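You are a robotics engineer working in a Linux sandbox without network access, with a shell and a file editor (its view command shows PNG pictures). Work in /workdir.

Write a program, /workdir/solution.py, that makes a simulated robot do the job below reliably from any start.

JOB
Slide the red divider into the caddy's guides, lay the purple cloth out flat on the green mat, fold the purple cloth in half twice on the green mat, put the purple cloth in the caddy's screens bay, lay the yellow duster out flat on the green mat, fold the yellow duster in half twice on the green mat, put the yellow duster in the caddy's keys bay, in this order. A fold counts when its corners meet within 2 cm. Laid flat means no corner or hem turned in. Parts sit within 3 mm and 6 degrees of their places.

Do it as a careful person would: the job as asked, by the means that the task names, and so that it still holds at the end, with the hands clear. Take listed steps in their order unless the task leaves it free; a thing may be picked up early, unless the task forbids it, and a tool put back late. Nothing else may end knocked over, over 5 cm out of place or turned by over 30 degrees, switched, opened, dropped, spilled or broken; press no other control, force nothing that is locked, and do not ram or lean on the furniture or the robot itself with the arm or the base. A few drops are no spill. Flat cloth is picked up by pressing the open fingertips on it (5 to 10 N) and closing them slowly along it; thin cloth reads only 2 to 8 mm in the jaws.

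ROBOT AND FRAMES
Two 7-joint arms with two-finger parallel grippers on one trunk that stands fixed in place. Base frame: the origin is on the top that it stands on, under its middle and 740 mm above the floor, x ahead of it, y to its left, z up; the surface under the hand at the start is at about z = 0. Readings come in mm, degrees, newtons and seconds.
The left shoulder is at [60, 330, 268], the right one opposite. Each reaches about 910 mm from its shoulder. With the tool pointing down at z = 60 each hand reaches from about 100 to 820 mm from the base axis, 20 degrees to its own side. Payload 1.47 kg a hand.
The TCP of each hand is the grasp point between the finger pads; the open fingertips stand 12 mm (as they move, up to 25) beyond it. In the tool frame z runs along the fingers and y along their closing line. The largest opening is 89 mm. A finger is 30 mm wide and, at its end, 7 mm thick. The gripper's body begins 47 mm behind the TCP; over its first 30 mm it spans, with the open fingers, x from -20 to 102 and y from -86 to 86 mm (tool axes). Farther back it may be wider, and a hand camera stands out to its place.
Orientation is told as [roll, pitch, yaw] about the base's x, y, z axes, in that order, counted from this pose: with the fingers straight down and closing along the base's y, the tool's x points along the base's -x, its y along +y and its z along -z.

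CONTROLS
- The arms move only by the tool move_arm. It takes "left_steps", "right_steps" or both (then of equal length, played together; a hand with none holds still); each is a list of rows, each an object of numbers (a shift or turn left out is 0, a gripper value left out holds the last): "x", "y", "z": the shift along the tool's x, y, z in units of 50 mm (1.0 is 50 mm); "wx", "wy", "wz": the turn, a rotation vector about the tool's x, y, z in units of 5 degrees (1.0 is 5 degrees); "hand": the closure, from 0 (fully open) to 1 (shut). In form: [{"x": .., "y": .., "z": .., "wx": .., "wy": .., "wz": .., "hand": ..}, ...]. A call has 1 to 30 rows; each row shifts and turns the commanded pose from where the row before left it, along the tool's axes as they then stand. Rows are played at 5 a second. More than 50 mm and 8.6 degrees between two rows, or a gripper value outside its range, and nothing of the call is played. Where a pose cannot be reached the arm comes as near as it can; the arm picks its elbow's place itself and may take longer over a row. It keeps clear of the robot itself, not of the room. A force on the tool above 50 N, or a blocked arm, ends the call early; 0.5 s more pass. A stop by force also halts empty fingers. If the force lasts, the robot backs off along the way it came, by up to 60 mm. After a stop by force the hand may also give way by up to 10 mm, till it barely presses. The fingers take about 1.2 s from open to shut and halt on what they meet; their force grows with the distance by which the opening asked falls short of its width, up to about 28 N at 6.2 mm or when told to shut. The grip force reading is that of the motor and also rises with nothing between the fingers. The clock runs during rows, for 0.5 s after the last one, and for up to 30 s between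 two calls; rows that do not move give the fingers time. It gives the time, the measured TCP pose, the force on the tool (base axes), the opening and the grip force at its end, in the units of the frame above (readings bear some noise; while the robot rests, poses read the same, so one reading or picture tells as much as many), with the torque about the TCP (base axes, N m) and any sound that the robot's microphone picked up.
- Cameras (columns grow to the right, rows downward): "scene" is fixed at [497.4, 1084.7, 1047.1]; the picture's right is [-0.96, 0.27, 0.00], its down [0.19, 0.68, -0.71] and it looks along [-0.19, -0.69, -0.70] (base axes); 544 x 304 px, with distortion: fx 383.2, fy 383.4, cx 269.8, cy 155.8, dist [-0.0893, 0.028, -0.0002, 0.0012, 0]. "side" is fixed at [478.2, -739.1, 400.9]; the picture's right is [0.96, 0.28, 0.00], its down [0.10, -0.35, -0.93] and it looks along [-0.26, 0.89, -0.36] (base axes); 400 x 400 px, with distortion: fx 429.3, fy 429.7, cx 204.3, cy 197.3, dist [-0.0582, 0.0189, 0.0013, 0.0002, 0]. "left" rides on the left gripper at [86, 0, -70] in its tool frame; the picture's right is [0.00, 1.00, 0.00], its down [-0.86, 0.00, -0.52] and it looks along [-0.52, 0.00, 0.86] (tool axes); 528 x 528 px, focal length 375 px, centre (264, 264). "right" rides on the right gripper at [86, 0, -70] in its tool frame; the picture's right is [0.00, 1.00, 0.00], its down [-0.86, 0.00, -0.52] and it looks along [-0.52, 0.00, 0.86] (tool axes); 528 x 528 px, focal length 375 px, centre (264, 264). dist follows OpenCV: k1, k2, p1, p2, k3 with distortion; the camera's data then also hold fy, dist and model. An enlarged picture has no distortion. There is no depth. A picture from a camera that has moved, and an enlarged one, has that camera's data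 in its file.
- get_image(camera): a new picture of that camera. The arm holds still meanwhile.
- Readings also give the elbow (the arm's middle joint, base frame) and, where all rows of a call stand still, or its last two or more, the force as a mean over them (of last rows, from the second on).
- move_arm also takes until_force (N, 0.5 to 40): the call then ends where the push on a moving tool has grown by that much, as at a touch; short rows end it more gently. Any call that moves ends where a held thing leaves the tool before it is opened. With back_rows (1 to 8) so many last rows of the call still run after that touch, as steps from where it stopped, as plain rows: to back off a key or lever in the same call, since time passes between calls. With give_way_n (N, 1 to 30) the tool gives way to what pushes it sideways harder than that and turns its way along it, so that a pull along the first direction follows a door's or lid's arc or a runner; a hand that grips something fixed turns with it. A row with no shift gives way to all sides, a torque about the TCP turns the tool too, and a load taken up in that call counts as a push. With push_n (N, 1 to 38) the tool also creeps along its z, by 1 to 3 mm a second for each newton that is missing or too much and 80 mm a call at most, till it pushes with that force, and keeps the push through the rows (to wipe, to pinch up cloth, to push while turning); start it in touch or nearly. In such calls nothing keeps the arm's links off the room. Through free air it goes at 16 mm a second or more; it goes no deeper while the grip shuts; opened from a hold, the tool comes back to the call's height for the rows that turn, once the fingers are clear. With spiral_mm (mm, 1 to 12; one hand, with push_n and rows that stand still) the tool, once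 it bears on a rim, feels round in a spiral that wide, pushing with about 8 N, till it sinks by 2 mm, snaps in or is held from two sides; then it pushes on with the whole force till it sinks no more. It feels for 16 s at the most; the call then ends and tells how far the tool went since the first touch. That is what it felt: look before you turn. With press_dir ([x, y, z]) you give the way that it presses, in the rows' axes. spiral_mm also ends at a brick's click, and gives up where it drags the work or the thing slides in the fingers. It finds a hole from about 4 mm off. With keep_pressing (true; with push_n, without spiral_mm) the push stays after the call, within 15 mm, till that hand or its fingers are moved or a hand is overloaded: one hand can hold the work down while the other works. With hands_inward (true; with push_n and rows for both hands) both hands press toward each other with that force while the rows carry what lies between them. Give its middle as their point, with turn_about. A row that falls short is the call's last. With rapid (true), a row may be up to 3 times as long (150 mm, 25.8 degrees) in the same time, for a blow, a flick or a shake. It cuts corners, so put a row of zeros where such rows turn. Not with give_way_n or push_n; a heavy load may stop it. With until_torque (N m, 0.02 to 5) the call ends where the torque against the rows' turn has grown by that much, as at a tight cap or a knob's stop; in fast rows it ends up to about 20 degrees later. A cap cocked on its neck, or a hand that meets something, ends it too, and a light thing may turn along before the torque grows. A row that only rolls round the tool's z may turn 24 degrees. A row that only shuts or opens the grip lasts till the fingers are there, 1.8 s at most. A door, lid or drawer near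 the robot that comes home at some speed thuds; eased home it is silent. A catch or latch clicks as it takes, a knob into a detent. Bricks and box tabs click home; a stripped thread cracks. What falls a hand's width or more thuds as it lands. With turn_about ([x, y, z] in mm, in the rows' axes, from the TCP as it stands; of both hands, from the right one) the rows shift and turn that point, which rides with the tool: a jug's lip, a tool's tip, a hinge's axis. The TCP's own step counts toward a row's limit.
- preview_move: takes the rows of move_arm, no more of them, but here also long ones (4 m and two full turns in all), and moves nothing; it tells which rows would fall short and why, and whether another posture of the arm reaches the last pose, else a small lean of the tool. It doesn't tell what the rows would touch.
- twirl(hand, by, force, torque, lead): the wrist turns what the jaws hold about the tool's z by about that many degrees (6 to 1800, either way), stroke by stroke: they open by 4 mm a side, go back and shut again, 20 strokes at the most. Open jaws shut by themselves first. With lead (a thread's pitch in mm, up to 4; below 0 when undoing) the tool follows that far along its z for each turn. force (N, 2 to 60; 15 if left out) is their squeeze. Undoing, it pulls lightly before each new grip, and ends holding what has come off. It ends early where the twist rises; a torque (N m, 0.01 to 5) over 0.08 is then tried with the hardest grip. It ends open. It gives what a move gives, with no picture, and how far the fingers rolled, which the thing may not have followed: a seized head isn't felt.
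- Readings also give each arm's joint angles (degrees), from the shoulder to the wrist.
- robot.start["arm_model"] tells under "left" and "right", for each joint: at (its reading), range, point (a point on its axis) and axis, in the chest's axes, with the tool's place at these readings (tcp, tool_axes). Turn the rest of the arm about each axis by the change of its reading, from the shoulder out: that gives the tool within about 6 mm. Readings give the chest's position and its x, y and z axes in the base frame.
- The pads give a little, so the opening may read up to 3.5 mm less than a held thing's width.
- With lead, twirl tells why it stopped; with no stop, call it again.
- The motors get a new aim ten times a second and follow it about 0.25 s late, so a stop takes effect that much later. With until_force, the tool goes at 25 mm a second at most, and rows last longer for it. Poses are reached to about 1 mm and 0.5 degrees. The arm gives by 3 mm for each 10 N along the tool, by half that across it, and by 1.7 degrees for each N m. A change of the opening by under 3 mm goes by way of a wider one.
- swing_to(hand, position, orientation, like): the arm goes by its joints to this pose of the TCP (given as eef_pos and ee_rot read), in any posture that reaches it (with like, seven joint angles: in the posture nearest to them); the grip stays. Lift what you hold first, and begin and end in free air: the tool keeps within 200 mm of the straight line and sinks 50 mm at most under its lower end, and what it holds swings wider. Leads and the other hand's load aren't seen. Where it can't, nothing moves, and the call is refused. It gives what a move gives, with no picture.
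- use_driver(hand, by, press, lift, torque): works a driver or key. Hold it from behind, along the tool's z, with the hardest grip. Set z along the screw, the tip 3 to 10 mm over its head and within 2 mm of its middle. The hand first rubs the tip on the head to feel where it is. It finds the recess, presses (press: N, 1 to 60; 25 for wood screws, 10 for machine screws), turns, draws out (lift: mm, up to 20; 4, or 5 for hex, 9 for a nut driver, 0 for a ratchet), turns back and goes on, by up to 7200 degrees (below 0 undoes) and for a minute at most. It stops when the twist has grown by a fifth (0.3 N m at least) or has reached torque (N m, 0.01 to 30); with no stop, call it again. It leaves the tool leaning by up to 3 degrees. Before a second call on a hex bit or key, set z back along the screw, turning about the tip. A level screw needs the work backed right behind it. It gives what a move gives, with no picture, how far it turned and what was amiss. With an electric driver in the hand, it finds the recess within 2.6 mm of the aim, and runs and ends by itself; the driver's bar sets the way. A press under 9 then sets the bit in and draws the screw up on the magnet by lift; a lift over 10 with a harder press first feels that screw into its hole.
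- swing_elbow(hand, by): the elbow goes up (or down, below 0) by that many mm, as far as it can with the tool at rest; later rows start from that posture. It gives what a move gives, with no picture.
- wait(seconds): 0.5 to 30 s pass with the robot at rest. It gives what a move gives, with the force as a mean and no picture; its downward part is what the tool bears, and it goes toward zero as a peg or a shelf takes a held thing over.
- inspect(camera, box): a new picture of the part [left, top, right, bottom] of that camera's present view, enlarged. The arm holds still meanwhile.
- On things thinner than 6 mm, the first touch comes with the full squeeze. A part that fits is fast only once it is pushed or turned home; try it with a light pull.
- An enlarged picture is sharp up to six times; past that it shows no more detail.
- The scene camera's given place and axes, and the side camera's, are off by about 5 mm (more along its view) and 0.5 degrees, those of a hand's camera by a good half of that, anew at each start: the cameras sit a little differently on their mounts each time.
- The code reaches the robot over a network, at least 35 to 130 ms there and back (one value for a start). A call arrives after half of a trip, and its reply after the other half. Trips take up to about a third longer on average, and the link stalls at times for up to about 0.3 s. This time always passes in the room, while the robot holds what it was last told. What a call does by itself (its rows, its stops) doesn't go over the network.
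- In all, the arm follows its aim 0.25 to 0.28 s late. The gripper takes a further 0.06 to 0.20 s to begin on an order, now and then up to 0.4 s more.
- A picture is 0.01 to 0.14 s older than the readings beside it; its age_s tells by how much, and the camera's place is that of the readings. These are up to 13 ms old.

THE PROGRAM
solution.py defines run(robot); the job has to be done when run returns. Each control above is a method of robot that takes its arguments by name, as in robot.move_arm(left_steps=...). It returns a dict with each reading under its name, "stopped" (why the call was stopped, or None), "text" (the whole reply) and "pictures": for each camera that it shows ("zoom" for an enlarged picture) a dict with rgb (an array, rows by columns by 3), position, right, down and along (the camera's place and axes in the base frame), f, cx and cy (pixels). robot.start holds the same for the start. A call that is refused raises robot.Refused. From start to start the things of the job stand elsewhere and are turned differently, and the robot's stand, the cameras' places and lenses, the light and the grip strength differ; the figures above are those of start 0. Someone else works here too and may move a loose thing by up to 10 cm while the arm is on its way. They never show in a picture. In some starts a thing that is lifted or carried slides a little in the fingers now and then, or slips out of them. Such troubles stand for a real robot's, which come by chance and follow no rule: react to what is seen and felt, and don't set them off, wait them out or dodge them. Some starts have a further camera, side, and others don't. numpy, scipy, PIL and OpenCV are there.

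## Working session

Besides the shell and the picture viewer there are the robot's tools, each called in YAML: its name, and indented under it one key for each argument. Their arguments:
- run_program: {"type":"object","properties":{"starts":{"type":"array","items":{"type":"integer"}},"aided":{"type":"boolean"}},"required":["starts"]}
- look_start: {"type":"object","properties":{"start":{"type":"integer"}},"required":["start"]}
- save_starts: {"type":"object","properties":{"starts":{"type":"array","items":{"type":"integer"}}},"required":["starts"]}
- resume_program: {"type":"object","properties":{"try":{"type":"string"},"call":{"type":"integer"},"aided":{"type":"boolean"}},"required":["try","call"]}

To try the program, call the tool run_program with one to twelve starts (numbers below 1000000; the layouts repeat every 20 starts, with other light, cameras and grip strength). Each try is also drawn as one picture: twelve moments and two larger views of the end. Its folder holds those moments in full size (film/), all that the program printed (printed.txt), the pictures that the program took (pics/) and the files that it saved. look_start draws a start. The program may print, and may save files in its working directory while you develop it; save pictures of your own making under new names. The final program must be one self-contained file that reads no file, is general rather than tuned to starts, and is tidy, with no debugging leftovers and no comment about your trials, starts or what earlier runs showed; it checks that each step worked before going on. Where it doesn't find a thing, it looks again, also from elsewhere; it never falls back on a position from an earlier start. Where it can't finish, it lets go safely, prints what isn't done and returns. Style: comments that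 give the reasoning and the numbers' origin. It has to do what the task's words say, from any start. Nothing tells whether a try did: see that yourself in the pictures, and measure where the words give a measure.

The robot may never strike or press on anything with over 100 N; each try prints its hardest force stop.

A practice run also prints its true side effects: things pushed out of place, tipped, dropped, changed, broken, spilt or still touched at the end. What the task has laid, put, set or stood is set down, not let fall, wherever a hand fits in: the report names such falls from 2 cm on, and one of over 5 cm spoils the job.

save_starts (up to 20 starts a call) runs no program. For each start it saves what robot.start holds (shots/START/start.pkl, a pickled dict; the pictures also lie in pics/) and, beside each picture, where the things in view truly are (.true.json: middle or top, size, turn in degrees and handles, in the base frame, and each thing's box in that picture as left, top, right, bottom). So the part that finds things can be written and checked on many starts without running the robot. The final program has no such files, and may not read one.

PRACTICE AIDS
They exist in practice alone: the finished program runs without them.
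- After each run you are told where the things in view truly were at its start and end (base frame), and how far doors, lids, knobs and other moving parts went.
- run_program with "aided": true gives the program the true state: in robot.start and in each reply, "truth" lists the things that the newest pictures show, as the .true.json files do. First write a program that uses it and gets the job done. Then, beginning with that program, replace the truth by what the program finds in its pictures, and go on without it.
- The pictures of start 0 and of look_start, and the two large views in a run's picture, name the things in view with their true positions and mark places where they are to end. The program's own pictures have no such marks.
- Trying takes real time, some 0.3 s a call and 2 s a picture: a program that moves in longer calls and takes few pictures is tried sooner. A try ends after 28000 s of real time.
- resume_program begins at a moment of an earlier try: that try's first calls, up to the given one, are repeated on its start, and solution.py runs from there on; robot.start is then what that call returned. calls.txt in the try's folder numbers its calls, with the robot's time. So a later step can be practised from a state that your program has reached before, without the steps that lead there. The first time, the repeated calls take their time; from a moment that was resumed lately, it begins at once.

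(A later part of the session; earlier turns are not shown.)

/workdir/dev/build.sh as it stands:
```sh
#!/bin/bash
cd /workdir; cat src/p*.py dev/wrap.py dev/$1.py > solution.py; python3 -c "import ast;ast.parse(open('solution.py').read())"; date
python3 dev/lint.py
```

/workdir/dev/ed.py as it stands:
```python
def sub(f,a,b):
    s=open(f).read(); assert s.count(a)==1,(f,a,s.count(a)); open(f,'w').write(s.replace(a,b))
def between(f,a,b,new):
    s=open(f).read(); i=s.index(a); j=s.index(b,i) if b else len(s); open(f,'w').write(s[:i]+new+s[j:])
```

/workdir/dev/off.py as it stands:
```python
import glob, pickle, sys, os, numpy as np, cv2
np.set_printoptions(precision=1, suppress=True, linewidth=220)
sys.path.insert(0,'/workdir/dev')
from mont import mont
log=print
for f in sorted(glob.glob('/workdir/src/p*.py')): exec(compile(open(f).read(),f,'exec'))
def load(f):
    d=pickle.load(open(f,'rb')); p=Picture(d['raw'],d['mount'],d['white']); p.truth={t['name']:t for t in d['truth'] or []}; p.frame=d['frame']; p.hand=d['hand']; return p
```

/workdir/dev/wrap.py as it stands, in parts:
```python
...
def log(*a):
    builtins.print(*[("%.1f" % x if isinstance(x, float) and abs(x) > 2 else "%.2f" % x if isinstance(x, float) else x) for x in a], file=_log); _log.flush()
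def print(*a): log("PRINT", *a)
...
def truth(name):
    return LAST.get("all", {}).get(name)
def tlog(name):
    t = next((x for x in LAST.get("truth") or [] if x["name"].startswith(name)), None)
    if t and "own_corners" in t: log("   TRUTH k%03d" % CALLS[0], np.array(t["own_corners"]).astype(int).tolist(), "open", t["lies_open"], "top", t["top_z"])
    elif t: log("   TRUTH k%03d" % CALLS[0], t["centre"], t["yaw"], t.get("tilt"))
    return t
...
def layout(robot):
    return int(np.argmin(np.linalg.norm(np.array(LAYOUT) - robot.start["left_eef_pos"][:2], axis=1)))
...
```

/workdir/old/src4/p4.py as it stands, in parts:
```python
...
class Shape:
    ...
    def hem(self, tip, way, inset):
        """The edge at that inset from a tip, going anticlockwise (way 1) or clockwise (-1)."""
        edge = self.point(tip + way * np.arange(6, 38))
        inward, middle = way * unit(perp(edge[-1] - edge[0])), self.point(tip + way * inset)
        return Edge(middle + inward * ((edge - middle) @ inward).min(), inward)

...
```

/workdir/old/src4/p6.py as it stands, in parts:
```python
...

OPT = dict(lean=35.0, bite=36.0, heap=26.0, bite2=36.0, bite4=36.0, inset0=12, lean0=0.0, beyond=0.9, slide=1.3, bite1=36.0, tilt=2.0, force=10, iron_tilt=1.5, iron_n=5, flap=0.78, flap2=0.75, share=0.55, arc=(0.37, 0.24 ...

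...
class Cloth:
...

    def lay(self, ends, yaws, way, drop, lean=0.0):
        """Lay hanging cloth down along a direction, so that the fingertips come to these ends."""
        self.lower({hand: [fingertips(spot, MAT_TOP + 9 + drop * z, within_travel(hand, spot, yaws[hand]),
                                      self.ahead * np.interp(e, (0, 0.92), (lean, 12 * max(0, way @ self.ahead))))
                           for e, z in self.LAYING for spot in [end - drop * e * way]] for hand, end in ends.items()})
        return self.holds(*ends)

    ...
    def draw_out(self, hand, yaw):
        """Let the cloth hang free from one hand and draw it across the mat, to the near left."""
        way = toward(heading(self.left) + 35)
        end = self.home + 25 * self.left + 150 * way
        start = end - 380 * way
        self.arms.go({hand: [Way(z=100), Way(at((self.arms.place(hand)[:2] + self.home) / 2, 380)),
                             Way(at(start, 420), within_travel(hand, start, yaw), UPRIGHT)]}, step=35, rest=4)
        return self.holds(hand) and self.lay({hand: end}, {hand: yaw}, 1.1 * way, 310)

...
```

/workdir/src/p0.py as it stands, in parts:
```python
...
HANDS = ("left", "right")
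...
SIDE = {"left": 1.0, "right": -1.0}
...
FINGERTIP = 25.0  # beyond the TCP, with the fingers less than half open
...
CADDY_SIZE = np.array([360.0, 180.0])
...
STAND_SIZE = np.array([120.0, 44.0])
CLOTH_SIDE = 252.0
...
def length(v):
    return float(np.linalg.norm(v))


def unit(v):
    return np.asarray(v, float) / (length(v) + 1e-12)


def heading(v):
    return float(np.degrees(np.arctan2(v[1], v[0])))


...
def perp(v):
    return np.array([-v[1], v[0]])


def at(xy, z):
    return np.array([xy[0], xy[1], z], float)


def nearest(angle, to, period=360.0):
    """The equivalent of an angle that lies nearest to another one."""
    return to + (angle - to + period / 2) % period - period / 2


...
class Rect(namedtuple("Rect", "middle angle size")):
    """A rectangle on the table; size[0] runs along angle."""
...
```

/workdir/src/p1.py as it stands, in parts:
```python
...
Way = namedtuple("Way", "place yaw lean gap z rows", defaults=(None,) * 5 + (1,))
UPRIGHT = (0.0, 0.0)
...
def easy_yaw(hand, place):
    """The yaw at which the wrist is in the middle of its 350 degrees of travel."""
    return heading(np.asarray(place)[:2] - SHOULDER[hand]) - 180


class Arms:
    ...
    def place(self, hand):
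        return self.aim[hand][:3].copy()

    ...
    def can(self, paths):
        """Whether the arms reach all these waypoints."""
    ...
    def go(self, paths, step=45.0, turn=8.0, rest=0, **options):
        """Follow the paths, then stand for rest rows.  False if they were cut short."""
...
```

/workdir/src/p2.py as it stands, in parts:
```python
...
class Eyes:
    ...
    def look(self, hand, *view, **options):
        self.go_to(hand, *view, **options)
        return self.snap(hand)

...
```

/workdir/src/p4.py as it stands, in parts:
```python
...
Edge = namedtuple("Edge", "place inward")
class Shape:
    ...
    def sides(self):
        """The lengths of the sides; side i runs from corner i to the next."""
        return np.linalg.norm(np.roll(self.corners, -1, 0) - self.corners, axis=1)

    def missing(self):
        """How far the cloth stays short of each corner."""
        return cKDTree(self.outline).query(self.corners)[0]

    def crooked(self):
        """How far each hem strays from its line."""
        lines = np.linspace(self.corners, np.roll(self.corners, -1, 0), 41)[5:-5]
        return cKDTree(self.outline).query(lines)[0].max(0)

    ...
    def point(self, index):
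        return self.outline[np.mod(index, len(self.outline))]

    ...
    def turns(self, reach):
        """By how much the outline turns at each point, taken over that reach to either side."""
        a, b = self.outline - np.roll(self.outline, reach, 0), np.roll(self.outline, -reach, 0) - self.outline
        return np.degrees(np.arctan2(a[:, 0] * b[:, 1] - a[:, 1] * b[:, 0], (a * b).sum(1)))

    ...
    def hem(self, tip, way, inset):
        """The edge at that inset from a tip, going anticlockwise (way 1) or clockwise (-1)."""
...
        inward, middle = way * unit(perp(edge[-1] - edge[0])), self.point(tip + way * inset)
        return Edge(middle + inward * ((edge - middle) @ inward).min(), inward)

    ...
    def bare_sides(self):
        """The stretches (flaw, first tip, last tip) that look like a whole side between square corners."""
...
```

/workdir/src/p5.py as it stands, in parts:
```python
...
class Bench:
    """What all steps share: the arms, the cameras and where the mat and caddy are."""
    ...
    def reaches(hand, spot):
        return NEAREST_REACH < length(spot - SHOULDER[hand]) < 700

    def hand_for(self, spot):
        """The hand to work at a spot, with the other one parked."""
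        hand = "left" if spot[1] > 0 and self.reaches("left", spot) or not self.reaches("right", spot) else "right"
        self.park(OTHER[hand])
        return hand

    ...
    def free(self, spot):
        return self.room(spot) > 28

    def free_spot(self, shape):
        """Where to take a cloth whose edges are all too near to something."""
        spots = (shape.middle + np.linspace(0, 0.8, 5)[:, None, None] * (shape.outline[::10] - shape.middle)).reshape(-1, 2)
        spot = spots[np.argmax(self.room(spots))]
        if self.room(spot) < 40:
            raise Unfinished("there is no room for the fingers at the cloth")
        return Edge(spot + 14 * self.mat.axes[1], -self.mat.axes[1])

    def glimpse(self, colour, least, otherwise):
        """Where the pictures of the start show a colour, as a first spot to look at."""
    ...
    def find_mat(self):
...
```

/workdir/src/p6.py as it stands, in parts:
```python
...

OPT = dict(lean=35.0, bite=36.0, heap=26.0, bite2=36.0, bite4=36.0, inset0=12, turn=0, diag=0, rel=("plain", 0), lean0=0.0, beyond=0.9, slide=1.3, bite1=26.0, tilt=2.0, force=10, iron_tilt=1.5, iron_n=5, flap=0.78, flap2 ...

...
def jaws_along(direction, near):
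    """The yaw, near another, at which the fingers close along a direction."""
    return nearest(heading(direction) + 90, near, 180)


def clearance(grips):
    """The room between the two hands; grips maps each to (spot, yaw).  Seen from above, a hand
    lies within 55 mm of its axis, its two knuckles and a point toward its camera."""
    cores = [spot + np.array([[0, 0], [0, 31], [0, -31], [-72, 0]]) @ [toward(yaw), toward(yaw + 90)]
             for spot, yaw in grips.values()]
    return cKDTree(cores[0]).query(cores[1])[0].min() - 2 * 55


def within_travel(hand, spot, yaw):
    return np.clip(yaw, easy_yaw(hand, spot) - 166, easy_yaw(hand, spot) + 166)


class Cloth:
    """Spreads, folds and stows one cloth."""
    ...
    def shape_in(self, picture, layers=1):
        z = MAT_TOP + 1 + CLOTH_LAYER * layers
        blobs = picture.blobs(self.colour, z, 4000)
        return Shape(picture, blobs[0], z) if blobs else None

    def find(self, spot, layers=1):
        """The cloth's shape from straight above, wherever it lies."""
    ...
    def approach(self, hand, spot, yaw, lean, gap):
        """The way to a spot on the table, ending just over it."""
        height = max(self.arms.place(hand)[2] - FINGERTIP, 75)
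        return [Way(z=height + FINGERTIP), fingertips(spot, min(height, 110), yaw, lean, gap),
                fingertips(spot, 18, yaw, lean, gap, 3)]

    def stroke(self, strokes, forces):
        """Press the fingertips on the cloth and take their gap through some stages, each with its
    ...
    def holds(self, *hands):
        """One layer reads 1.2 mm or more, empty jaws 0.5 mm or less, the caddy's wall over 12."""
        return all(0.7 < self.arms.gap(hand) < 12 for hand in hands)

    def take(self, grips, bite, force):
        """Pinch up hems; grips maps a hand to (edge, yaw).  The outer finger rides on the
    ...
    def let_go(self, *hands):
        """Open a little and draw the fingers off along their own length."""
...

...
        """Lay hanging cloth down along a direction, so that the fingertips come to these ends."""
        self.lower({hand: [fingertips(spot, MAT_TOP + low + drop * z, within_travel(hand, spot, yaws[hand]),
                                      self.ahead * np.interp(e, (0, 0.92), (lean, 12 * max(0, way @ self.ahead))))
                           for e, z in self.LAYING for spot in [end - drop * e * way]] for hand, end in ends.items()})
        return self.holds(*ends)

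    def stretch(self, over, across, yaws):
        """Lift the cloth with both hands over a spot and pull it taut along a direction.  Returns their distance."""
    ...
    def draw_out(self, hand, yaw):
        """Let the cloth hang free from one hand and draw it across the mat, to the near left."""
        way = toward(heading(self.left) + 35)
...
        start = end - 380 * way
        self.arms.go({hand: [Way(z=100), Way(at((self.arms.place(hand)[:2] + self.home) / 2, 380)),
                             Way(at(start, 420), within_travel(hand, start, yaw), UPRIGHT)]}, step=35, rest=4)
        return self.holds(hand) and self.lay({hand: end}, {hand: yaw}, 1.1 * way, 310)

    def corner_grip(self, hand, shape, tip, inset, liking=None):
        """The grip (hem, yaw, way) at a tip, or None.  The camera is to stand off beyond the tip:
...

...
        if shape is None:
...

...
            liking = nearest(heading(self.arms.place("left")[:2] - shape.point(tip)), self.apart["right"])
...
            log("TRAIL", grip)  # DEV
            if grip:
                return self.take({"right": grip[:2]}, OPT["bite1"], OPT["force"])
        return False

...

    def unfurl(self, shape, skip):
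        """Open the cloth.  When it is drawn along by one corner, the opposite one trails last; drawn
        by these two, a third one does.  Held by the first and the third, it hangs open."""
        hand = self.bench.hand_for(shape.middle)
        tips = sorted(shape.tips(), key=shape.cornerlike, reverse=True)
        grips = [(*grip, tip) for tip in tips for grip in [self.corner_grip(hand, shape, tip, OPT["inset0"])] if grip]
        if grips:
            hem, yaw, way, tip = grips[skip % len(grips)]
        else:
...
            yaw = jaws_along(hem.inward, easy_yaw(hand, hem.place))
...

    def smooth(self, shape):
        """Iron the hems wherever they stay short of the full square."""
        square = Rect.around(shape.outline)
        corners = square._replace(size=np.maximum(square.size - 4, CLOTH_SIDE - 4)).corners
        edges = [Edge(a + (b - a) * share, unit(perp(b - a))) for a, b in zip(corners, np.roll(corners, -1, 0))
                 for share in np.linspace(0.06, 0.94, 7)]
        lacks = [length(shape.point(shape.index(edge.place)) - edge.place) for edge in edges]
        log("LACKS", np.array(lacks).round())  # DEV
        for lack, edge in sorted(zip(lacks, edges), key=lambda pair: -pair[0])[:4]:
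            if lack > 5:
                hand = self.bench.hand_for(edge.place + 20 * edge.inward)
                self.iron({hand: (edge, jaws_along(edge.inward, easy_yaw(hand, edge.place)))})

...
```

```bash
cd /workdir && cat > tmp/e.py <<'P'
exec(open('dev/ed.py').read())
f='src/p6.py'
between(f,'    def take_trailing(self','    def smooth(self','''    def trailing(self):
        """The shape of the cloth that the left hand holds, its tips from the farthest on, and those of
        them that lie like the square corner of a triangle whose long side runs from the hand."""
        shape = self.shape_in(self.eyes.look("right", at(self.home + 70 * unit(self.ahead - self.left), 400)))
        if shape is None:
            return None, [], []
        tlog(self.colour); log("SHAPE k%03d" % CALLS[0])  # DEV
        to_hand = {tip: self.arms.place("left")[:2] - shape.point(tip) for tip in shape.tips()}
        tips = sorted(to_hand, key=lambda tip: -length(to_hand[tip]))
        return shape, tips, [tip for tip in tips if 195 < length(to_hand[tip]) < 275 and shape.turns(24)[tip] > 55
                             and unit(shape.point(tip + 110) - shape.point(tip)) @ unit(to_hand[tip]) > 0.96
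                             and length(shape.point(tip) - shape.point(tips[0])) > 170]

    def take_trailing(self, shape, tips):
        for tip in tips:
            liking = nearest(heading(self.arms.place("left")[:2] - shape.point(tip)), self.apart["right"])
            grip = self.corner_grip("right", shape, tip, OPT["inset0"], liking)
            log("TRAIL", grip)  # DEV
            if grip:
                return self.take({"right": grip[:2]}, OPT["bite1"], OPT["force"])
        return False

    def part_layers(self, shape, tip):
        """Stroke the upper of two layers back from a tip, so that the lower one can be taken alone."""
        inward = unit(shape.point(tip + 40) + shape.point(tip - 40) - 2 * shape.point(tip))
        log("NOTE part")  # DEV
        self.stroke({"right": (shape.point(tip) - 5 * inward, inward, jaws_along(inward, self.apart["right"]), 1.5, (44, 86))}, [4])
        self.arms.go({"right": Way(self.arms.place("right")[:2] + 30 * inward)}, step=5, push_n=4)
        self.arms.go({"right": Way(z=100)})

    def unfurl(self, shape, skip):
        """Open the cloth.  When it is drawn along by one corner, the opposite one trails last; drawn
        by these two, a third one does.  Held by the first and the third, it hangs open."""
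        hand = self.bench.hand_for(shape.middle)
        tips = sorted(shape.tips(), key=shape.cornerlike, reverse=True)
        grips = [(*grip, tip) for tip in tips for grip in [self.corner_grip(hand, shape, tip, OPT["inset0"])] if grip]
        if grips:
            hem, yaw, way, tip = grips[skip % len(grips)]
        else:
            hem = self.bench.free_spot(shape)
            yaw = jaws_along(hem.inward, easy_yaw(hand, hem.place))
        log("DRAG", hem, yaw)  # DEV
        if self.take({hand: (hem, yaw)}, OPT["heap"], OPT["force"]) and self.draw_out(hand, self.apart[hand]) and hand == "left":
            shape, tips, third = self.trailing()
            if (not third or OPT["diag"]) and self.take_trailing(shape, tips[:2]):
                span = self.stretch(self.home + 60 * self.ahead, self.left, self.apart)
                end = self.home - 60 * self.ahead + 22 * self.left
                self.lay({h: end + SIDE[h] * span / 2 * self.left for h in HANDS}, self.apart, -OPT["slide"] * self.ahead, 185)
                self.let_go("right")
                shape, tips, third = self.trailing()
                if third:
                    self.part_layers(shape, third[0])
                    shape, tips, third = self.trailing()
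            if self.holds("left") and self.take_trailing(shape, third):
                yaws = dict(self.apart, left=self.apart["left"] - OPT["turn"])
                span = self.stretch(self.home, self.left, yaws)
                end = self.home + 120 * self.ahead + 10 * self.left
                self.lay({h: end + SIDE[h] * span / 2 * self.left for h in HANDS}, yaws, self.ahead, 235)
        self.let_go(*HANDS)

    def plan_side(self, shape, last_facing):
        """Grips of both hands at the ends of a bare side, and whether it will face ahead (1) or back (-1)."""
        plans = []
        for (flaw, first, last), facing, inward in itertools.product(shape.bare_sides(), (1, -1), (None, *HANDS)):
            ends = dict(zip(HANDS, [(first, 1), (last, -1)][::-facing]))
            normal = unit(perp(shape.point(last) - shape.point(first)))
            swing = nearest(heading(-facing * normal) - heading(self.ahead), 0)
            insets = {hand: next((inset for inset in range(22, 60, 6) if self.bench.reaches(hand, shape.hem(*end, inset).place + 8 * normal)), 22)
                      for hand, end in ends.items()}
            # The cameras are best turned away from each other, but the wrists' travel may forbid it.
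            yaws = {hand: yaw - 180 * SIDE[hand] * (hand == inward) for hand, yaw in self.apart.items()}
            grips = {hand: (Edge(shape.hem(*end, insets[hand]).place, normal), yaws[hand] + swing) for hand, end in ends.items()}
            if (abs(swing - 5) < 105 and clearance({hand: (hem.place, yaw) for hand, (hem, yaw) in grips.items()}) > 14
                    and all(yaw == within_travel(hand, hem.place, yaw) and self.bench.free(hem.place) for hand, (hem, yaw) in grips.items())):
                # The side that was held last may be pleated; the one that trailed is not.
                cost = flaw + abs(swing) / 15 + 4 * bool(inward) - 15 * last_facing * (normal @ self.ahead)
                plans.append((cost, grips, yaws, facing, (insets["right"] - insets["left"]) / 2))
        for cost, grips, *plan in sorted(plans, key=lambda plan: plan[0])[:5]:
            if self.arms.can({hand: self.approach(hand, hem.place + 10 * hem.inward, yaw, UPRIGHT, 44)
                              for hand, (hem, yaw) in grips.items()}):
                log("PLAN", cost, {h: (g[0].place.round().tolist(), round(g[1])) for h, g in grips.items()}, plan)  # DEV
                return grips, *plan
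        return None

    def set_down(self, outward, how):
        arms = self.arms
        kind, d = how
        out = at(outward, 0)
        if kind == "high":
            arms.go({h: Way(gap=50) for h in HANDS}, rest=1)
        elif kind in ("drag", "back"):
            arms.go({h: Way(z=FINGERTIP + 6, lean=-1.5 * outward) for h in HANDS})
            p = {h: arms.place(h)[:2] for h in HANDS}
            arms.go({h: [Way(rows=5)] + [Way(p[h] - outward * g / 2, gap=g + 2) for g in np.arange(4, d + 1, 4)]
                     + ([Way(p[h] + outward * d / 2, rows=6)] if kind == "back" else []) for h in HANDS}, push_n=3)
        elif kind == "open":
            arms.go({h: Way(z=FINGERTIP + 6, lean=-1.5 * outward) for h in HANDS})
            p = {h: arms.place(h)[:2] for h in HANDS}
            arms.go({h: [Way(rows=5)] + [Way(p[h] + outward * g / 2, gap=g + 2) for g in np.arange(4, d + 1, 4)] for h in HANDS}, push_n=3)
        elif kind == "in":
            p = {h: arms.place(h)[:2] for h in HANDS}
            arms.go({h: [Way(gap=14), Way(at(p[h] - outward * d, FINGERTIP + 30), rows=4)] for h in HANDS})

    def lay_by_side(self, grips, yaws, facing, aside):
        """Lift the cloth by a side, so that it hangs open, and lay it on the mat with that side going first."""
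        if self.take(grips, OPT["bite"], OPT["force"]):
            span = self.stretch(self.home, self.left, yaws)
            self.lay({hand: self.home + (CLOTH_SIDE / 2 - OPT["beyond"] * self.bite[hand]) * facing * self.ahead + (aside + SIDE[hand] * span / 2) * self.left
                      for hand in HANDS}, yaws, facing * self.ahead, CLOTH_SIDE - OPT["bite"] + 8, OPT["lean0"] * facing, OPT["rel"][1] if OPT["rel"][0] == "high" else 9)
            self.set_down(facing * self.ahead, OPT["rel"])
        self.let_go(*HANDS)

''')
sub(f,'def lay(self, ends, yaws, way, drop, lean=0.0):','def lay(self, ends, yaws, way, drop, lean=0.0, low=9):')
sub(f,'MAT_TOP + 9 + drop * z','MAT_TOP + low + drop * z')
sub(f,'inset1=18,','turn=0, diag=0, rel=("plain", 0),')
sub(f,'bite1=36.0','bite1=26.0')
sub(f,'end = self.home + 25 * self.left + 150 * way','end = self.home + 45 * self.left + 150 * way')
sub('src/p4.py','edge = self.point(tip + way * np.arange(6, 38))','edge = self.point(tip + way * (max(6, inset - 16) + np.arange(32)))')
P
python3 tmp/e.py
cat > dev/d6.py <<'P'
VAR = [(28., 0., ("plain", 0)), (22., 0., ("plain", 0)), (28., 0., ("high", 20)), (28., 0., ("drag", 28)), (28., 0., ("back", 32)), (28., 0., ("open", 44)), (36., 0., ("high", 20)), (28., -15., ("plain", 0)), (17., 0., ("plain", 0))]
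def quick_bench(robot):
    B = Bench(robot); B.find_mat()
    B.caddy = Rect(np.array([330., -165]), 0., CADDY_SIZE); t = truth("divider stand")
    B.stand = Rect(np.array(t["centre"][:2]), t["yaw"], STAND_SIZE)
    return B
def dev_run(robot):
    n = layout(robot); B = quick_bench(robot)
    colour = ("purple", "yellow")[n % 2]
    OPT.update(turn=(0, 90, 145)[n // 2 % 3], diag=n >= 6); log("OPT", colour, OPT["turn"], OPT["diag"])
    C = Cloth(B, colour, colour); spot = B.glimpse(colour, 4000, C.home)
    facing = 0; k = n; last = None; un = 0
    for i in range(9):
        s = C.find(spot); spot = C.home
        if last: log("REL", last, "|", truth(colour + (" cloth" if colour == "purple" else " duster"))["lies_open"], round(s.sides().min()), round(s.missing().max()), round(s.crooked().max()), "k%03d" % CALLS[0])
        if i == 8 or time.time() - _T0 > 1000: break
        plan = s.cover > 0.55 and C.plan_side(s, facing); last = None
        if plan:
            v = VAR[k % len(VAR)]; k += 1
            OPT.update(bite=v[0], lean0=v[1], rel=v[2]); C.lay_by_side(*plan); facing = plan[2]; last = (v, facing)
        else:
            C.unfurl(s, un // 2); un += 1; facing = 1
P
dev/build.sh d6
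```

```text
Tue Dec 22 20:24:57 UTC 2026
attr? from_matrix 463
attr? from_matrix 181
unused ['lies_at']
opt set()
```

run_program:
  starts: [20,21,22,23,24,25,26,27,28,29]
  aided: true

```text
start 20: the program ran to its end; ended at 383 s after 160 calls; force stops 0; side effects: none; picture: runs/036_start20/film.png
truly, at the start (base frame, mm): red divider middle [303.0, -27.0, 34.0], turned -1.0 degrees; purple cloth middle [249.0, 497.0, 20.0], its own corners [[263.0, 506.0, 1.0], [242.0, 410.0, 1.0], [243.0, 420.0, 2.0], [193.0, 580.0, 1.0]], 21% lying open; green mat top [320.0, 190.0, 2.0], turned 90.0 degrees; caddy's screens bay top [240.0, -165.0, 4.0], turned -90.0 degrees; yellow duster middle [456.0, 494.0, 20.0], its own corners [[497.0, 484.0, 1.0], [463.0, 382.0, 1.0], [393.0, 466.0, 38.0], [493.0, 584.0, 1.0]], 28% lying open; caddy's keys bay top [420.0, -165.0, 4.0], turned -90.0 degrees; divider stand middle [303.0, -27.0, 11.0], turned -1.0 degrees; cleaning caddy middle [330.0, -165.0, 23.0], turned -90.0 degrees
truly, at the end (base frame, mm): red divider middle [303.0, -27.0, 34.0], turned -1.0 degrees; purple cloth middle [364.0, 174.0, 5.0], its own corners [[263.0, 296.0, 7.0], [249.0, 46.0, 11.0], [491.0, 50.0, 2.0], [477.0, 309.0, 3.0]], 90% lying open; green mat top [320.0, 190.0, 2.0], turned 90.0 degrees; caddy's screens bay top [240.0, -165.0, 4.0], turned -90.0 degrees; yellow duster middle [456.0, 494.0, 20.0], its own corners [[497.0, 484.0, 1.0], [463.0, 382.0, 1.0], [393.0, 466.0, 38.0], [493.0, 584.0, 1.0]], 28% lying open; caddy's keys bay top [420.0, -165.0, 4.0], turned -90.0 degrees; cleaning caddy middle [330.0, -165.0, 23.0], turned -90.0 degrees; divider stand middle [303.0, -27.0, 11.0], turned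 -1.0 degrees; lead plug middle [260.0, -408.0, 7.0], turned 0.0 degrees; lead plug middle [296.0, -428.0, 7.0], turned 0.0 degrees; lead plug middle [188.0, -398.0, 7.0], turned 0.0 degrees; lead plug middle [224.0, -448.0, 7.0], turned 0.0 degrees

start 21: the program ran to its end; ended at 386 s after 165 calls; force stops 0; side effects: none; picture: runs/036_start21/film.png
truly, at the start (base frame, mm): red divider middle [203.0, -25.0, 34.0], turned -8.0 degrees; purple cloth middle [248.0, 497.0, 20.0], its own corners [[263.0, 506.0, 1.0], [242.0, 410.0, 1.0], [242.0, 420.0, 2.0], [193.0, 580.0, 1.0]], 21% lying open; green mat top [320.0, 190.0, 2.0], turned 90.0 degrees; caddy's screens bay top [240.0, -165.0, 4.0], turned -90.0 degrees; yellow duster middle [456.0, 494.0, 20.0], its own corners [[497.0, 484.0, 1.0], [463.0, 382.0, 1.0], [393.0, 466.0, 38.0], [493.0, 584.0, 1.0]], 28% lying open; caddy's keys bay top [420.0, -165.0, 4.0], turned -90.0 degrees; cleaning caddy middle [330.0, -165.0, 23.0], turned -90.0 degrees; divider stand middle [203.0, -25.0, 11.0], turned -8.0 degrees
truly, at the end (base frame, mm): red divider middle [203.0, -25.0, 34.0], turned -8.0 degrees; purple cloth middle [351.0, 165.0, 4.0], its own corners [[226.0, 40.0, 3.0], [465.0, 41.0, 3.0], [471.0, 289.0, 7.0], [231.0, 278.0, 3.0]], 92% lying open; green mat top [320.0, 190.0, 2.0], turned 90.0 degrees; caddy's screens bay top [240.0, -165.0, 4.0], turned -90.0 degrees; yellow duster middle [456.0, 494.0, 20.0], its own corners [[497.0, 484.0, 1.0], [463.0, 382.0, 1.0], [393.0, 466.0, 38.0], [493.0, 584.0, 1.0]], 28% lying open; caddy's keys bay top [420.0, -165.0, 4.0], turned -90.0 degrees; cleaning caddy middle [330.0, -165.0, 23.0], turned -90.0 degrees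; divider stand middle [203.0, -25.0, 11.0], turned -8.0 degrees; lead plug middle [260.0, -408.0, 7.0], turned 0.0 degrees; lead plug middle [296.0, -428.0, 7.0], turned 0.0 degrees; lead plug middle [188.0, -398.0, 7.0], turned 0.0 degrees; lead plug middle [224.0, -448.0, 7.0], turned 0.0 degrees; lead plug middle [152.0, -458.0, 7.0], turned 0.0 degrees

start 22: the program ran to its end; ended at 349 s after 143 calls; force stops 1, the hardest at 50 N; side effects: none; picture: runs/036_start22/film.png
truly, at the start (base frame, mm): red divider middle [270.0, -32.0, 34.0], turned -4.0 degrees; purple cloth middle [248.0, 497.0, 20.0], its own corners [[263.0, 506.0, 1.0], [242.0, 410.0, 1.0], [242.0, 420.0, 2.0], [193.0, 580.0, 1.0]], 21% lying open; green mat top [320.0, 190.0, 2.0], turned 90.0 degrees; caddy's screens bay top [240.0, -165.0, 4.0], turned -90.0 degrees; yellow duster middle [456.0, 494.0, 20.0], its own corners [[497.0, 484.0, 1.0], [463.0, 382.0, 1.0], [393.0, 466.0, 38.0], [493.0, 584.0, 1.0]], 28% lying open; caddy's keys bay top [420.0, -165.0, 4.0], turned -90.0 degrees; divider stand middle [270.0, -32.0, 11.0], turned -4.0 degrees; cleaning caddy middle [330.0, -165.0, 23.0], turned -90.0 degrees
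truly, at the end (base frame, mm): red divider middle [270.0, -32.0, 34.0], turned -4.0 degrees; purple cloth middle [248.0, 497.0, 20.0], its own corners [[263.0, 506.0, 1.0], [242.0, 410.0, 1.0], [242.0, 420.0, 2.0], [193.0, 580.0, 1.0]], 21% lying open; green mat top [320.0, 190.0, 2.0], turned 90.0 degrees; caddy's screens bay top [240.0, -165.0, 4.0], turned -90.0 degrees; yellow duster middle [355.0, 167.0, 4.0], its own corners [[236.0, 297.0, 3.0], [468.0, 290.0, 14.0], [479.0, 41.0, 10.0], [236.0, 50.0, 15.0]], 93% lying open; caddy's keys bay top [420.0, -165.0, 4.0], turned -90.0 degrees; cleaning caddy middle [330.0, -165.0, 23.0], turned -90.0 degrees; divider stand middle [270.0, -32.0, 11.0], turned -4.0 degrees; lead plug middle [260.0, -408.0, 7.0], turned 0.0 degrees; lead plug middle [296.0, -428.0, 7.0], turned 0.0 degrees; lead plug middle [188.0, -398.0, 7.0], turned 0.0 degrees; lead plug middle [224.0, -448.0, 7.0], turned 0.0 degrees

start 23: the program ran to its end; ended at 374 s after 164 calls; force stops 0; side effects: none; picture: runs/036_start23/film.png
truly, at the start (base frame, mm): red divider middle [307.0, -29.0, 34.0], turned 1.0 degrees; purple cloth middle [248.0, 497.0, 20.0], its own corners [[263.0, 506.0, 1.0], [242.0, 410.0, 1.0], [242.0, 420.0, 2.0], [193.0, 580.0, 1.0]], 21% lying open; green mat top [320.0, 190.0, 2.0], turned 90.0 degrees; caddy's screens bay top [240.0, -165.0, 4.0], turned -90.0 degrees; yellow duster middle [456.0, 494.0, 20.0], its own corners [[497.0, 484.0, 1.0], [463.0, 382.0, 1.0], [393.0, 466.0, 38.0], [493.0, 584.0, 1.0]], 28% lying open; caddy's keys bay top [420.0, -165.0, 4.0], turned -90.0 degrees; divider stand middle [307.0, -29.0, 11.0], turned 1.0 degrees; cleaning caddy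 middle [330.0, -165.0, 23.0], turned -90.0 degrees
truly, at the end (base frame, mm): red divider middle [307.0, -29.0, 34.0], turned 1.0 degrees; purple cloth middle [341.0, 166.0, 4.0], its own corners [[471.0, 46.0, 11.0], [459.0, 294.0, 12.0], [217.0, 286.0, 3.0], [240.0, 41.0, 3.0]], 95% lying open; green mat top [320.0, 190.0, 2.0], turned 90.0 degrees; caddy's screens bay top [240.0, -165.0, 4.0], turned -90.0 degrees; yellow duster middle [456.0, 494.0, 20.0], its own corners [[497.0, 484.0, 1.0], [463.0, 382.0, 1.0], [393.0, 466.0, 38.0], [493.0, 584.0, 1.0]], 28% lying open; caddy's keys bay top [420.0, -165.0, 4.0], turned -90.0 degrees; cleaning caddy middle [330.0, -165.0, 23.0], turned -90.0 degrees; divider stand middle [307.0, -29.0, 11.0], turned 1.0 degrees; lead plug middle [260.0, -408.0, 7.0], turned 0.0 degrees; lead plug middle [296.0, -428.0, 7.0], turned 0.0 degrees; lead plug middle [188.0, -398.0, 7.0], turned 0.0 degrees; lead plug middle [224.0, -448.0, 7.0], turned 0.0 degrees; lead plug middle [152.0, -458.0, 7.0], turned 0.0 degrees

start 24: the program ran to its end; ended at 443 s after 186 calls; force stops 0; side effects: none; picture: runs/036_start24/film.png
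truly, at the start (base frame, mm): red divider middle [227.0, -31.0, 34.0], turned 3.0 degrees; purple cloth middle [248.0, 497.0, 20.0], its own corners [[263.0, 506.0, 1.0], [242.0, 410.0, 1.0], [242.0, 420.0, 2.0], [193.0, 580.0, 1.0]], 21% lying open; green mat top [320.0, 190.0, 2.0], turned 90.0 degrees; caddy's screens bay top [240.0, -165.0, 4.0], turned -90.0 degrees; yellow duster middle [456.0, 494.0, 20.0], its own corners [[497.0, 484.0, 1.0], [463.0, 382.0, 1.0], [393.0, 466.0, 38.0], [493.0, 584.0, 1.0]], 28% lying open; caddy's keys bay top [420.0, -165.0, 4.0], turned -90.0 degrees; divider stand middle [227.0, -31.0, 11.0], turned 3.0 degrees; cleaning caddy middle [330.0, -165.0, 23.0], turned -90.0 degrees
truly, at the end (base frame, mm): red divider middle [227.0, -31.0, 34.0], turned 3.0 degrees; purple cloth middle [248.0, 497.0, 20.0], its own corners [[263.0, 506.0, 1.0], [242.0, 410.0, 1.0], [242.0, 420.0, 2.0], [193.0, 580.0, 1.0]], 21% lying open; green mat top [320.0, 190.0, 2.0], turned 90.0 degrees; caddy's screens bay top [240.0, -165.0, 4.0], turned -90.0 degrees; yellow duster middle [363.0, 169.0, 4.0], its own corners [[240.0, 290.0, 3.0], [243.0, 45.0, 8.0], [492.0, 48.0, 2.0], [480.0, 289.0, 13.0]], 96% lying open; caddy's keys bay top [420.0, -165.0, 4.0], turned -90.0 degrees; cleaning caddy middle [330.0, -165.0, 23.0], turned -90.0 degrees; divider stand middle [227.0, -31.0, 11.0], turned 3.0 degrees; lead plug middle [260.0, -408.0, 7.0], turned 0.0 degrees; lead plug middle [296.0, -428.0, 7.0], turned 0.0 degrees; lead plug middle [224.0, -448.0, 7.0], turned 0.0 degrees

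start 25: the program ran to its end; ended at 371 s after 151 calls; force stops 0; side effects: none; picture: runs/036_start25/film.png
truly, at the start (base frame, mm): red divider middle [286.0, -30.0, 34.0], turned -1.0 degrees; purple cloth middle [249.0, 497.0, 20.0], its own corners [[263.0, 506.0, 1.0], [242.0, 410.0, 1.0], [243.0, 420.0, 2.0], [193.0, 580.0, 1.0]], 21% lying open; green mat top [320.0, 190.0, 2.0], turned 90.0 degrees; caddy's screens bay top [240.0, -165.0, 4.0], turned -90.0 degrees; yellow duster middle [456.0, 494.0, 20.0], its own corners [[497.0, 484.0, 1.0], [463.0, 382.0, 1.0], [393.0, 466.0, 38.0], [493.0, 584.0, 1.0]], 28% lying open; caddy's keys bay top [420.0, -165.0, 4.0], turned -90.0 degrees; divider stand middle [286.0, -30.0, 11.0], turned -1.0 degrees; cleaning caddy middle [330.0, -165.0, 23.0], turned -90.0 degrees
truly, at the end (base frame, mm): red divider middle [286.0, -30.0, 34.0], turned -1.0 degrees; purple cloth middle [249.0, 497.0, 20.0], its own corners [[263.0, 506.0, 1.0], [242.0, 410.0, 1.0], [243.0, 420.0, 2.0], [193.0, 580.0, 1.0]], 21% lying open; green mat top [320.0, 190.0, 2.0], turned 90.0 degrees; caddy's screens bay top [240.0, -165.0, 4.0], turned -90.0 degrees; yellow duster middle [352.0, 165.0, 3.0], its own corners [[477.0, 36.0, 3.0], [481.0, 291.0, 5.0], [232.0, 294.0, 3.0], [240.0, 41.0, 3.0]], 95% lying open; caddy's keys bay top [420.0, -165.0, 4.0], turned -90.0 degrees; cleaning caddy middle [330.0, -165.0, 23.0], turned -90.0 degrees; divider stand middle [286.0, -30.0, 11.0], turned -1.0 degrees; lead plug middle [260.0, -408.0, 7.0], turned 0.0 degrees; lead plug middle [296.0, -428.0, 7.0], turned 0.0 degrees; lead plug middle [188.0, -398.0, 7.0], turned 0.0 degrees; lead plug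 middle [224.0, -448.0, 7.0], turned 0.0 degrees

start 26: the program ran to its end; ended at 342 s after 150 calls; force stops 0; side effects: none; picture: runs/036_start26/film.png
truly, at the start (base frame, mm): red divider middle [260.0, -25.0, 34.0], turned -7.0 degrees; purple cloth middle [249.0, 497.0, 20.0], its own corners [[263.0, 506.0, 1.0], [242.0, 410.0, 1.0], [243.0, 420.0, 2.0], [193.0, 580.0, 1.0]], 21% lying open; green mat top [320.0, 190.0, 2.0], turned 90.0 degrees; caddy's screens bay top [240.0, -165.0, 4.0], turned -90.0 degrees; yellow duster middle [456.0, 494.0, 20.0], its own corners [[497.0, 484.0, 1.0], [463.0, 382.0, 1.0], [393.0, 466.0, 38.0], [493.0, 584.0, 1.0]], 28% lying open; caddy's keys bay top [420.0, -165.0, 4.0], turned -90.0 degrees; divider stand middle [260.0, -25.0, 11.0], turned -7.0 degrees; cleaning caddy middle [330.0, -165.0, 23.0], turned -90.0 degrees
truly, at the end (base frame, mm): red divider middle [260.0, -25.0, 34.0], turned -7.0 degrees; purple cloth middle [362.0, 173.0, 6.0], its own corners [[471.0, 310.0, 11.0], [492.0, 56.0, 2.0], [272.0, 41.0, 3.0], [250.0, 289.0, 3.0]], 87% lying open; green mat top [320.0, 190.0, 2.0], turned 90.0 degrees; caddy's screens bay top [240.0, -165.0, 4.0], turned -90.0 degrees; yellow duster middle [456.0, 494.0, 20.0], its own corners [[497.0, 484.0, 1.0], [463.0, 382.0, 1.0], [393.0, 466.0, 38.0], [493.0, 584.0, 1.0]], 28% lying open; caddy's keys bay top [420.0, -165.0, 4.0], turned -90.0 degrees; cleaning caddy middle [330.0, -165.0, 23.0], turned -90.0 degrees; divider stand middle [260.0, -25.0, 11.0], turned -7.0 degrees; lead plug middle [260.0, -408.0, 7.0], turned 0.0 degrees; lead plug middle [296.0, -428.0, 7.0], turned 0.0 degrees; lead plug middle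 [188.0, -398.0, 7.0], turned 0.0 degrees; lead plug middle [224.0, -448.0, 7.0], turned 0.0 degrees

start 27: the program ran to its end; ended at 376 s after 157 calls; force stops 0; side effects: none; picture: runs/036_start27/film.png
truly, at the start (base frame, mm): red divider middle [314.0, -27.0, 34.0], turned -2.0 degrees; purple cloth middle [248.0, 497.0, 20.0], its own corners [[263.0, 506.0, 1.0], [242.0, 410.0, 1.0], [242.0, 420.0, 2.0], [193.0, 580.0, 1.0]], 21% lying open; green mat top [320.0, 190.0, 2.0], turned 90.0 degrees; caddy's screens bay top [240.0, -165.0, 4.0], turned -90.0 degrees; yellow duster middle [456.0, 494.0, 20.0], its own corners [[497.0, 484.0, 1.0], [463.0, 382.0, 1.0], [393.0, 466.0, 38.0], [493.0, 584.0, 1.0]], 28% lying open; caddy's keys bay top [420.0, -165.0, 4.0], turned -90.0 degrees; divider stand middle [314.0, -27.0, 11.0], turned -2.0 degrees; cleaning caddy middle [330.0, -165.0, 23.0], turned -90.0 degrees
truly, at the end (base frame, mm): red divider middle [314.0, -27.0, 34.0], turned -2.0 degrees; purple cloth middle [354.0, 167.0, 4.0], its own corners [[229.0, 285.0, 3.0], [235.0, 45.0, 4.0], [479.0, 40.0, 3.0], [480.0, 298.0, 3.0]], 97% lying open; green mat top [320.0, 190.0, 2.0], turned 90.0 degrees; caddy's screens bay top [240.0, -165.0, 4.0], turned -90.0 degrees; yellow duster middle [456.0, 494.0, 20.0], its own corners [[497.0, 484.0, 1.0], [463.0, 382.0, 1.0], [393.0, 466.0, 38.0], [493.0, 584.0, 1.0]], 28% lying open; caddy's keys bay top [420.0, -165.0, 4.0], turned -90.0 degrees; cleaning caddy middle [330.0, -165.0, 23.0], turned -90.0 degrees; divider stand middle [314.0, -27.0, 11.0], turned -2.0 degrees; lead plug middle [260.0, -408.0, 7.0], turned 0.0 degrees; lead plug middle [296.0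, -428.0, 7.0], turned 0.0 degrees; lead plug middle [188.0, -398.0, 7.0], turned 0.0 degrees; lead plug middle [224.0, -448.0, 7.0], turned 0.0 degrees

start 28: the program ran to its end; ended at 379 s after 161 calls; force stops 0; side effects: none; picture: runs/036_start28/film.png
truly, at the start (base frame, mm): red divider middle [296.0, -26.0, 34.0], turned -4.0 degrees; purple cloth middle [248.0, 497.0, 20.0], its own corners [[263.0, 506.0, 1.0], [242.0, 410.0, 1.0], [242.0, 420.0, 2.0], [193.0, 580.0, 1.0]], 21% lying open; green mat top [320.0, 190.0, 2.0], turned 90.0 degrees; caddy's screens bay top [240.0, -165.0, 4.0], turned -90.0 degrees; yellow duster middle [456.0, 494.0, 20.0], its own corners [[497.0, 484.0, 1.0], [463.0, 382.0, 1.0], [393.0, 466.0, 38.0], [493.0, 584.0, 1.0]], 28% lying open; caddy's keys bay top [420.0, -165.0, 4.0], turned -90.0 degrees; divider stand middle [296.0, -26.0, 11.0], turned -4.0 degrees; cleaning caddy middle [330.0, -165.0, 23.0], turned -90.0 degrees
truly, at the end (base frame, mm): red divider middle [296.0, -26.0, 34.0], turned -4.0 degrees; purple cloth middle [344.0, 166.0, 4.0], its own corners [[459.0, 294.0, 3.0], [219.0, 295.0, 3.0], [222.0, 39.0, 3.0], [459.0, 53.0, 3.0]], 95% lying open; green mat top [320.0, 190.0, 2.0], turned 90.0 degrees; caddy's screens bay top [240.0, -165.0, 4.0], turned -90.0 degrees; yellow duster middle [456.0, 494.0, 20.0], its own corners [[497.0, 484.0, 1.0], [463.0, 382.0, 1.0], [393.0, 466.0, 38.0], [493.0, 584.0, 1.0]], 28% lying open; caddy's keys bay top [420.0, -165.0, 4.0], turned -90.0 degrees; cleaning caddy middle [330.0, -165.0, 23.0], turned -90.0 degrees; divider stand middle [296.0, -26.0, 11.0], turned -4.0 degrees; lead plug middle [260.0, -408.0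, 7.0], turned 0.0 degrees; lead plug middle [296.0, -428.0, 7.0], turned 0.0 degrees; lead plug middle [224.0, -448.0, 7.0], turned 0.0 degrees

start 29: the program ran to its end; ended at 407 s after 170 calls; force stops 0; side effects: none; picture: runs/036_start29/film.png
truly, at the start (base frame, mm): red divider middle [292.0, -31.0, 34.0], turned 5.0 degrees; purple cloth middle [249.0, 497.0, 20.0], its own corners [[263.0, 506.0, 1.0], [242.0, 410.0, 1.0], [243.0, 420.0, 2.0], [193.0, 580.0, 1.0]], 21% lying open; green mat top [320.0, 190.0, 2.0], turned 90.0 degrees; caddy's screens bay top [240.0, -165.0, 4.0], turned -90.0 degrees; yellow duster middle [456.0, 494.0, 20.0], its own corners [[497.0, 484.0, 1.0], [463.0, 382.0, 1.0], [393.0, 466.0, 38.0], [493.0, 584.0, 1.0]], 28% lying open; caddy's keys bay top [420.0, -165.0, 4.0], turned -90.0 degrees; divider stand middle [292.0, -31.0, 11.0], turned 5.0 degrees; cleaning caddy middle [330.0, -165.0, 23.0], turned -90.0 degrees
truly, at the end (base frame, mm): red divider middle [292.0, -31.0, 34.0], turned 5.0 degrees; purple cloth middle [352.0, 166.0, 4.0], its own corners [[478.0, 290.0, 9.0], [237.0, 292.0, 3.0], [241.0, 41.0, 3.0], [468.0, 45.0, 3.0]], 94% lying open; green mat top [320.0, 190.0, 2.0], turned 90.0 degrees; caddy's screens bay top [240.0, -165.0, 4.0], turned -90.0 degrees; yellow duster middle [456.0, 494.0, 20.0], its own corners [[497.0, 484.0, 1.0], [463.0, 382.0, 1.0], [393.0, 466.0, 38.0], [493.0, 584.0, 1.0]], 28% lying open; caddy's keys bay top [420.0, -165.0, 4.0], turned -90.0 degrees; cleaning caddy middle [330.0, -165.0, 23.0], turned -90.0 degrees; divider stand middle [292.0, -31.0, 11.0], turned 5.0 degrees; lead plug middle [260.0, -408.0, 7.0], turned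 0.0 degrees; lead plug middle [296.0, -428.0, 7.0], turned 0.0 degrees; lead plug middle [224.0, -448.0, 7.0], turned 0.0 degrees
```

```bash
cd /workdir; python3 dev/sum.py 036; cat > dev/rel.py <<'P'
import sys,glob,collections
R=collections.defaultdict(list)
for d in sorted(glob.glob('/workdir/runs/%s_*'%sys.argv[1])):
    for l in open(d+'/log.txt'):
        if l.startswith('REL'):
            a,b=l[4:].split('|'); v,f=eval(a); b=b.split()
            R[v].append("%s%s%s:%d/%s/%s/%s"%(d[-2:],b[4],'+' if f>0 else '-',round(float(b[0])*100),*b[1:4]))
for v in R: print(v,' '.join(R[v]))
P
python3 dev/rel.py 036; python3 dev/stages.py 0.42 11 runs/036_start2{0,1,2,3,4,5,6,7,8,9}:1:12
```

```text
20 purple 0 True D S335 part S211 S209 S211 S212 S211 S206 S210 S204 T662
21 purple 145 True D S335 part S203 S212 !#84 x !#90 x S199 S191 S180 S199 S205 T668
22 yellow 90 False D S201 !#50 S202 S210 S214 S207 S217 S205 S212 T604
23 purple 145 True D S335 part S211 S196 S200 S201 x S201 S207 S204 T652
24 yellow 145 True D S323 part D S335 D x !#100 x S230 S202 S194 S168 S200 S202 T822
25 yellow 145 False D S327 part S205 S211 S196 S210 S172 !#130 S214 S207 T589
26 purple 0 True D S222 S207 S217 !#84 x !#90 x S200 S177 S211 S168 T553
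27 purple 0 True D S335 part S208 S201 S207 S175 S211 S213 S176 T615
28 purple 0 True D S335 part S207 S197 S208 S202 S211 S173 S210 T654
29 purple 145 True D S335 part S218 S197 !#87 x S213 S209 S207 S212 S214 S213 T662
(36.0, 0.0, ('high', 20)) 20k079-:94/247/11/7 22k104+:96/247/7/4 24k186-:96/246/10/4 25k092+:98/251/5/5 26k064-:80/200/7/17 27k125+:97/246/3/2 28k161+:95/241/5/2
(28.0, -15.0, ('plain', 0)) 20k092+:94/241/3/3 21k078-:94/245/16/5 22k117-:93/242/10/8 23k079+:95/242/7/2 25k098-:98/250/5/5 26k077+:93/235/5/6 27k131-:97/246/3/2 29k081-:96/245/5/1
(17.0, 0.0, ('plain', 0)) 20k105-:96/243/10/2 21k095+:89/224/23/9 22k130+:91/236/9/7 23k095+:95/242/5/5 25k111+:98/244/5/2 26k095-:89/232/11/9 27k144+:96/243/3/2 29k100+:96/243/5/2
(28.0, 0.0, ('plain', 0)) 20k118+:93/242/2/2 21k108-:96/242/15/4 22k143-:93/242/8/8 23k101-:95/242/5/5 25k124-:97/244/2/2 26k108+:91/234/6/5 27k157-:97/246/7/5 28k072-:87/216/13/7 29k113-:94/243/3/1
(22.0, 0.0, ('plain', 0)) 20k131-:99/245/4/3 21k121+:98/250/12/6 23k114+:93/231/8/5 25k137+:99/246/4/4 26k121-:92/232/6/12 28k085+:94/240/11/7 29k126+:95/238/13/7
(28.0, 0.0, ('high', 20)) 20k145+:97/244/2/2 21k135-:95/245/11/2 23k134-:96/246/11/10 24k127-:94/244/11/6 25k151-:95/242/2/2 26k135+:95/246/3/3 28k101-:95/244/7/2 29k140-:95/243/9/1
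(28.0, 0.0, ('drag', 28)) 20k160-:90/218/7/5 21k150+:88/228/13/6 22k060-:89/230/9/8 23k149+:87/211/9/6 24k142+:93/241/14/10 26k150-:87/231/9/14 27k081-:95/236/8/4 28k116+:87/227/10/3 29k155+:91/224/10/4
(28.0, 0.0, ('back', 32)) 21k165+:92/241/14/4 22k075+:94/234/8/5 23k164-:95/234/13/4 24k157-:93/241/10/3 27k096+:94/240/4/2 28k132+:93/237/5/4 29k170-:94/237/9/2
(28.0, 0.0, ('open', 44)) 22k090-:94/243/10/8 24k172+:95/242/14/5 25k078-:93/237/12/8 27k111-:97/242/6/5 28k147-:93/241/8/3
```

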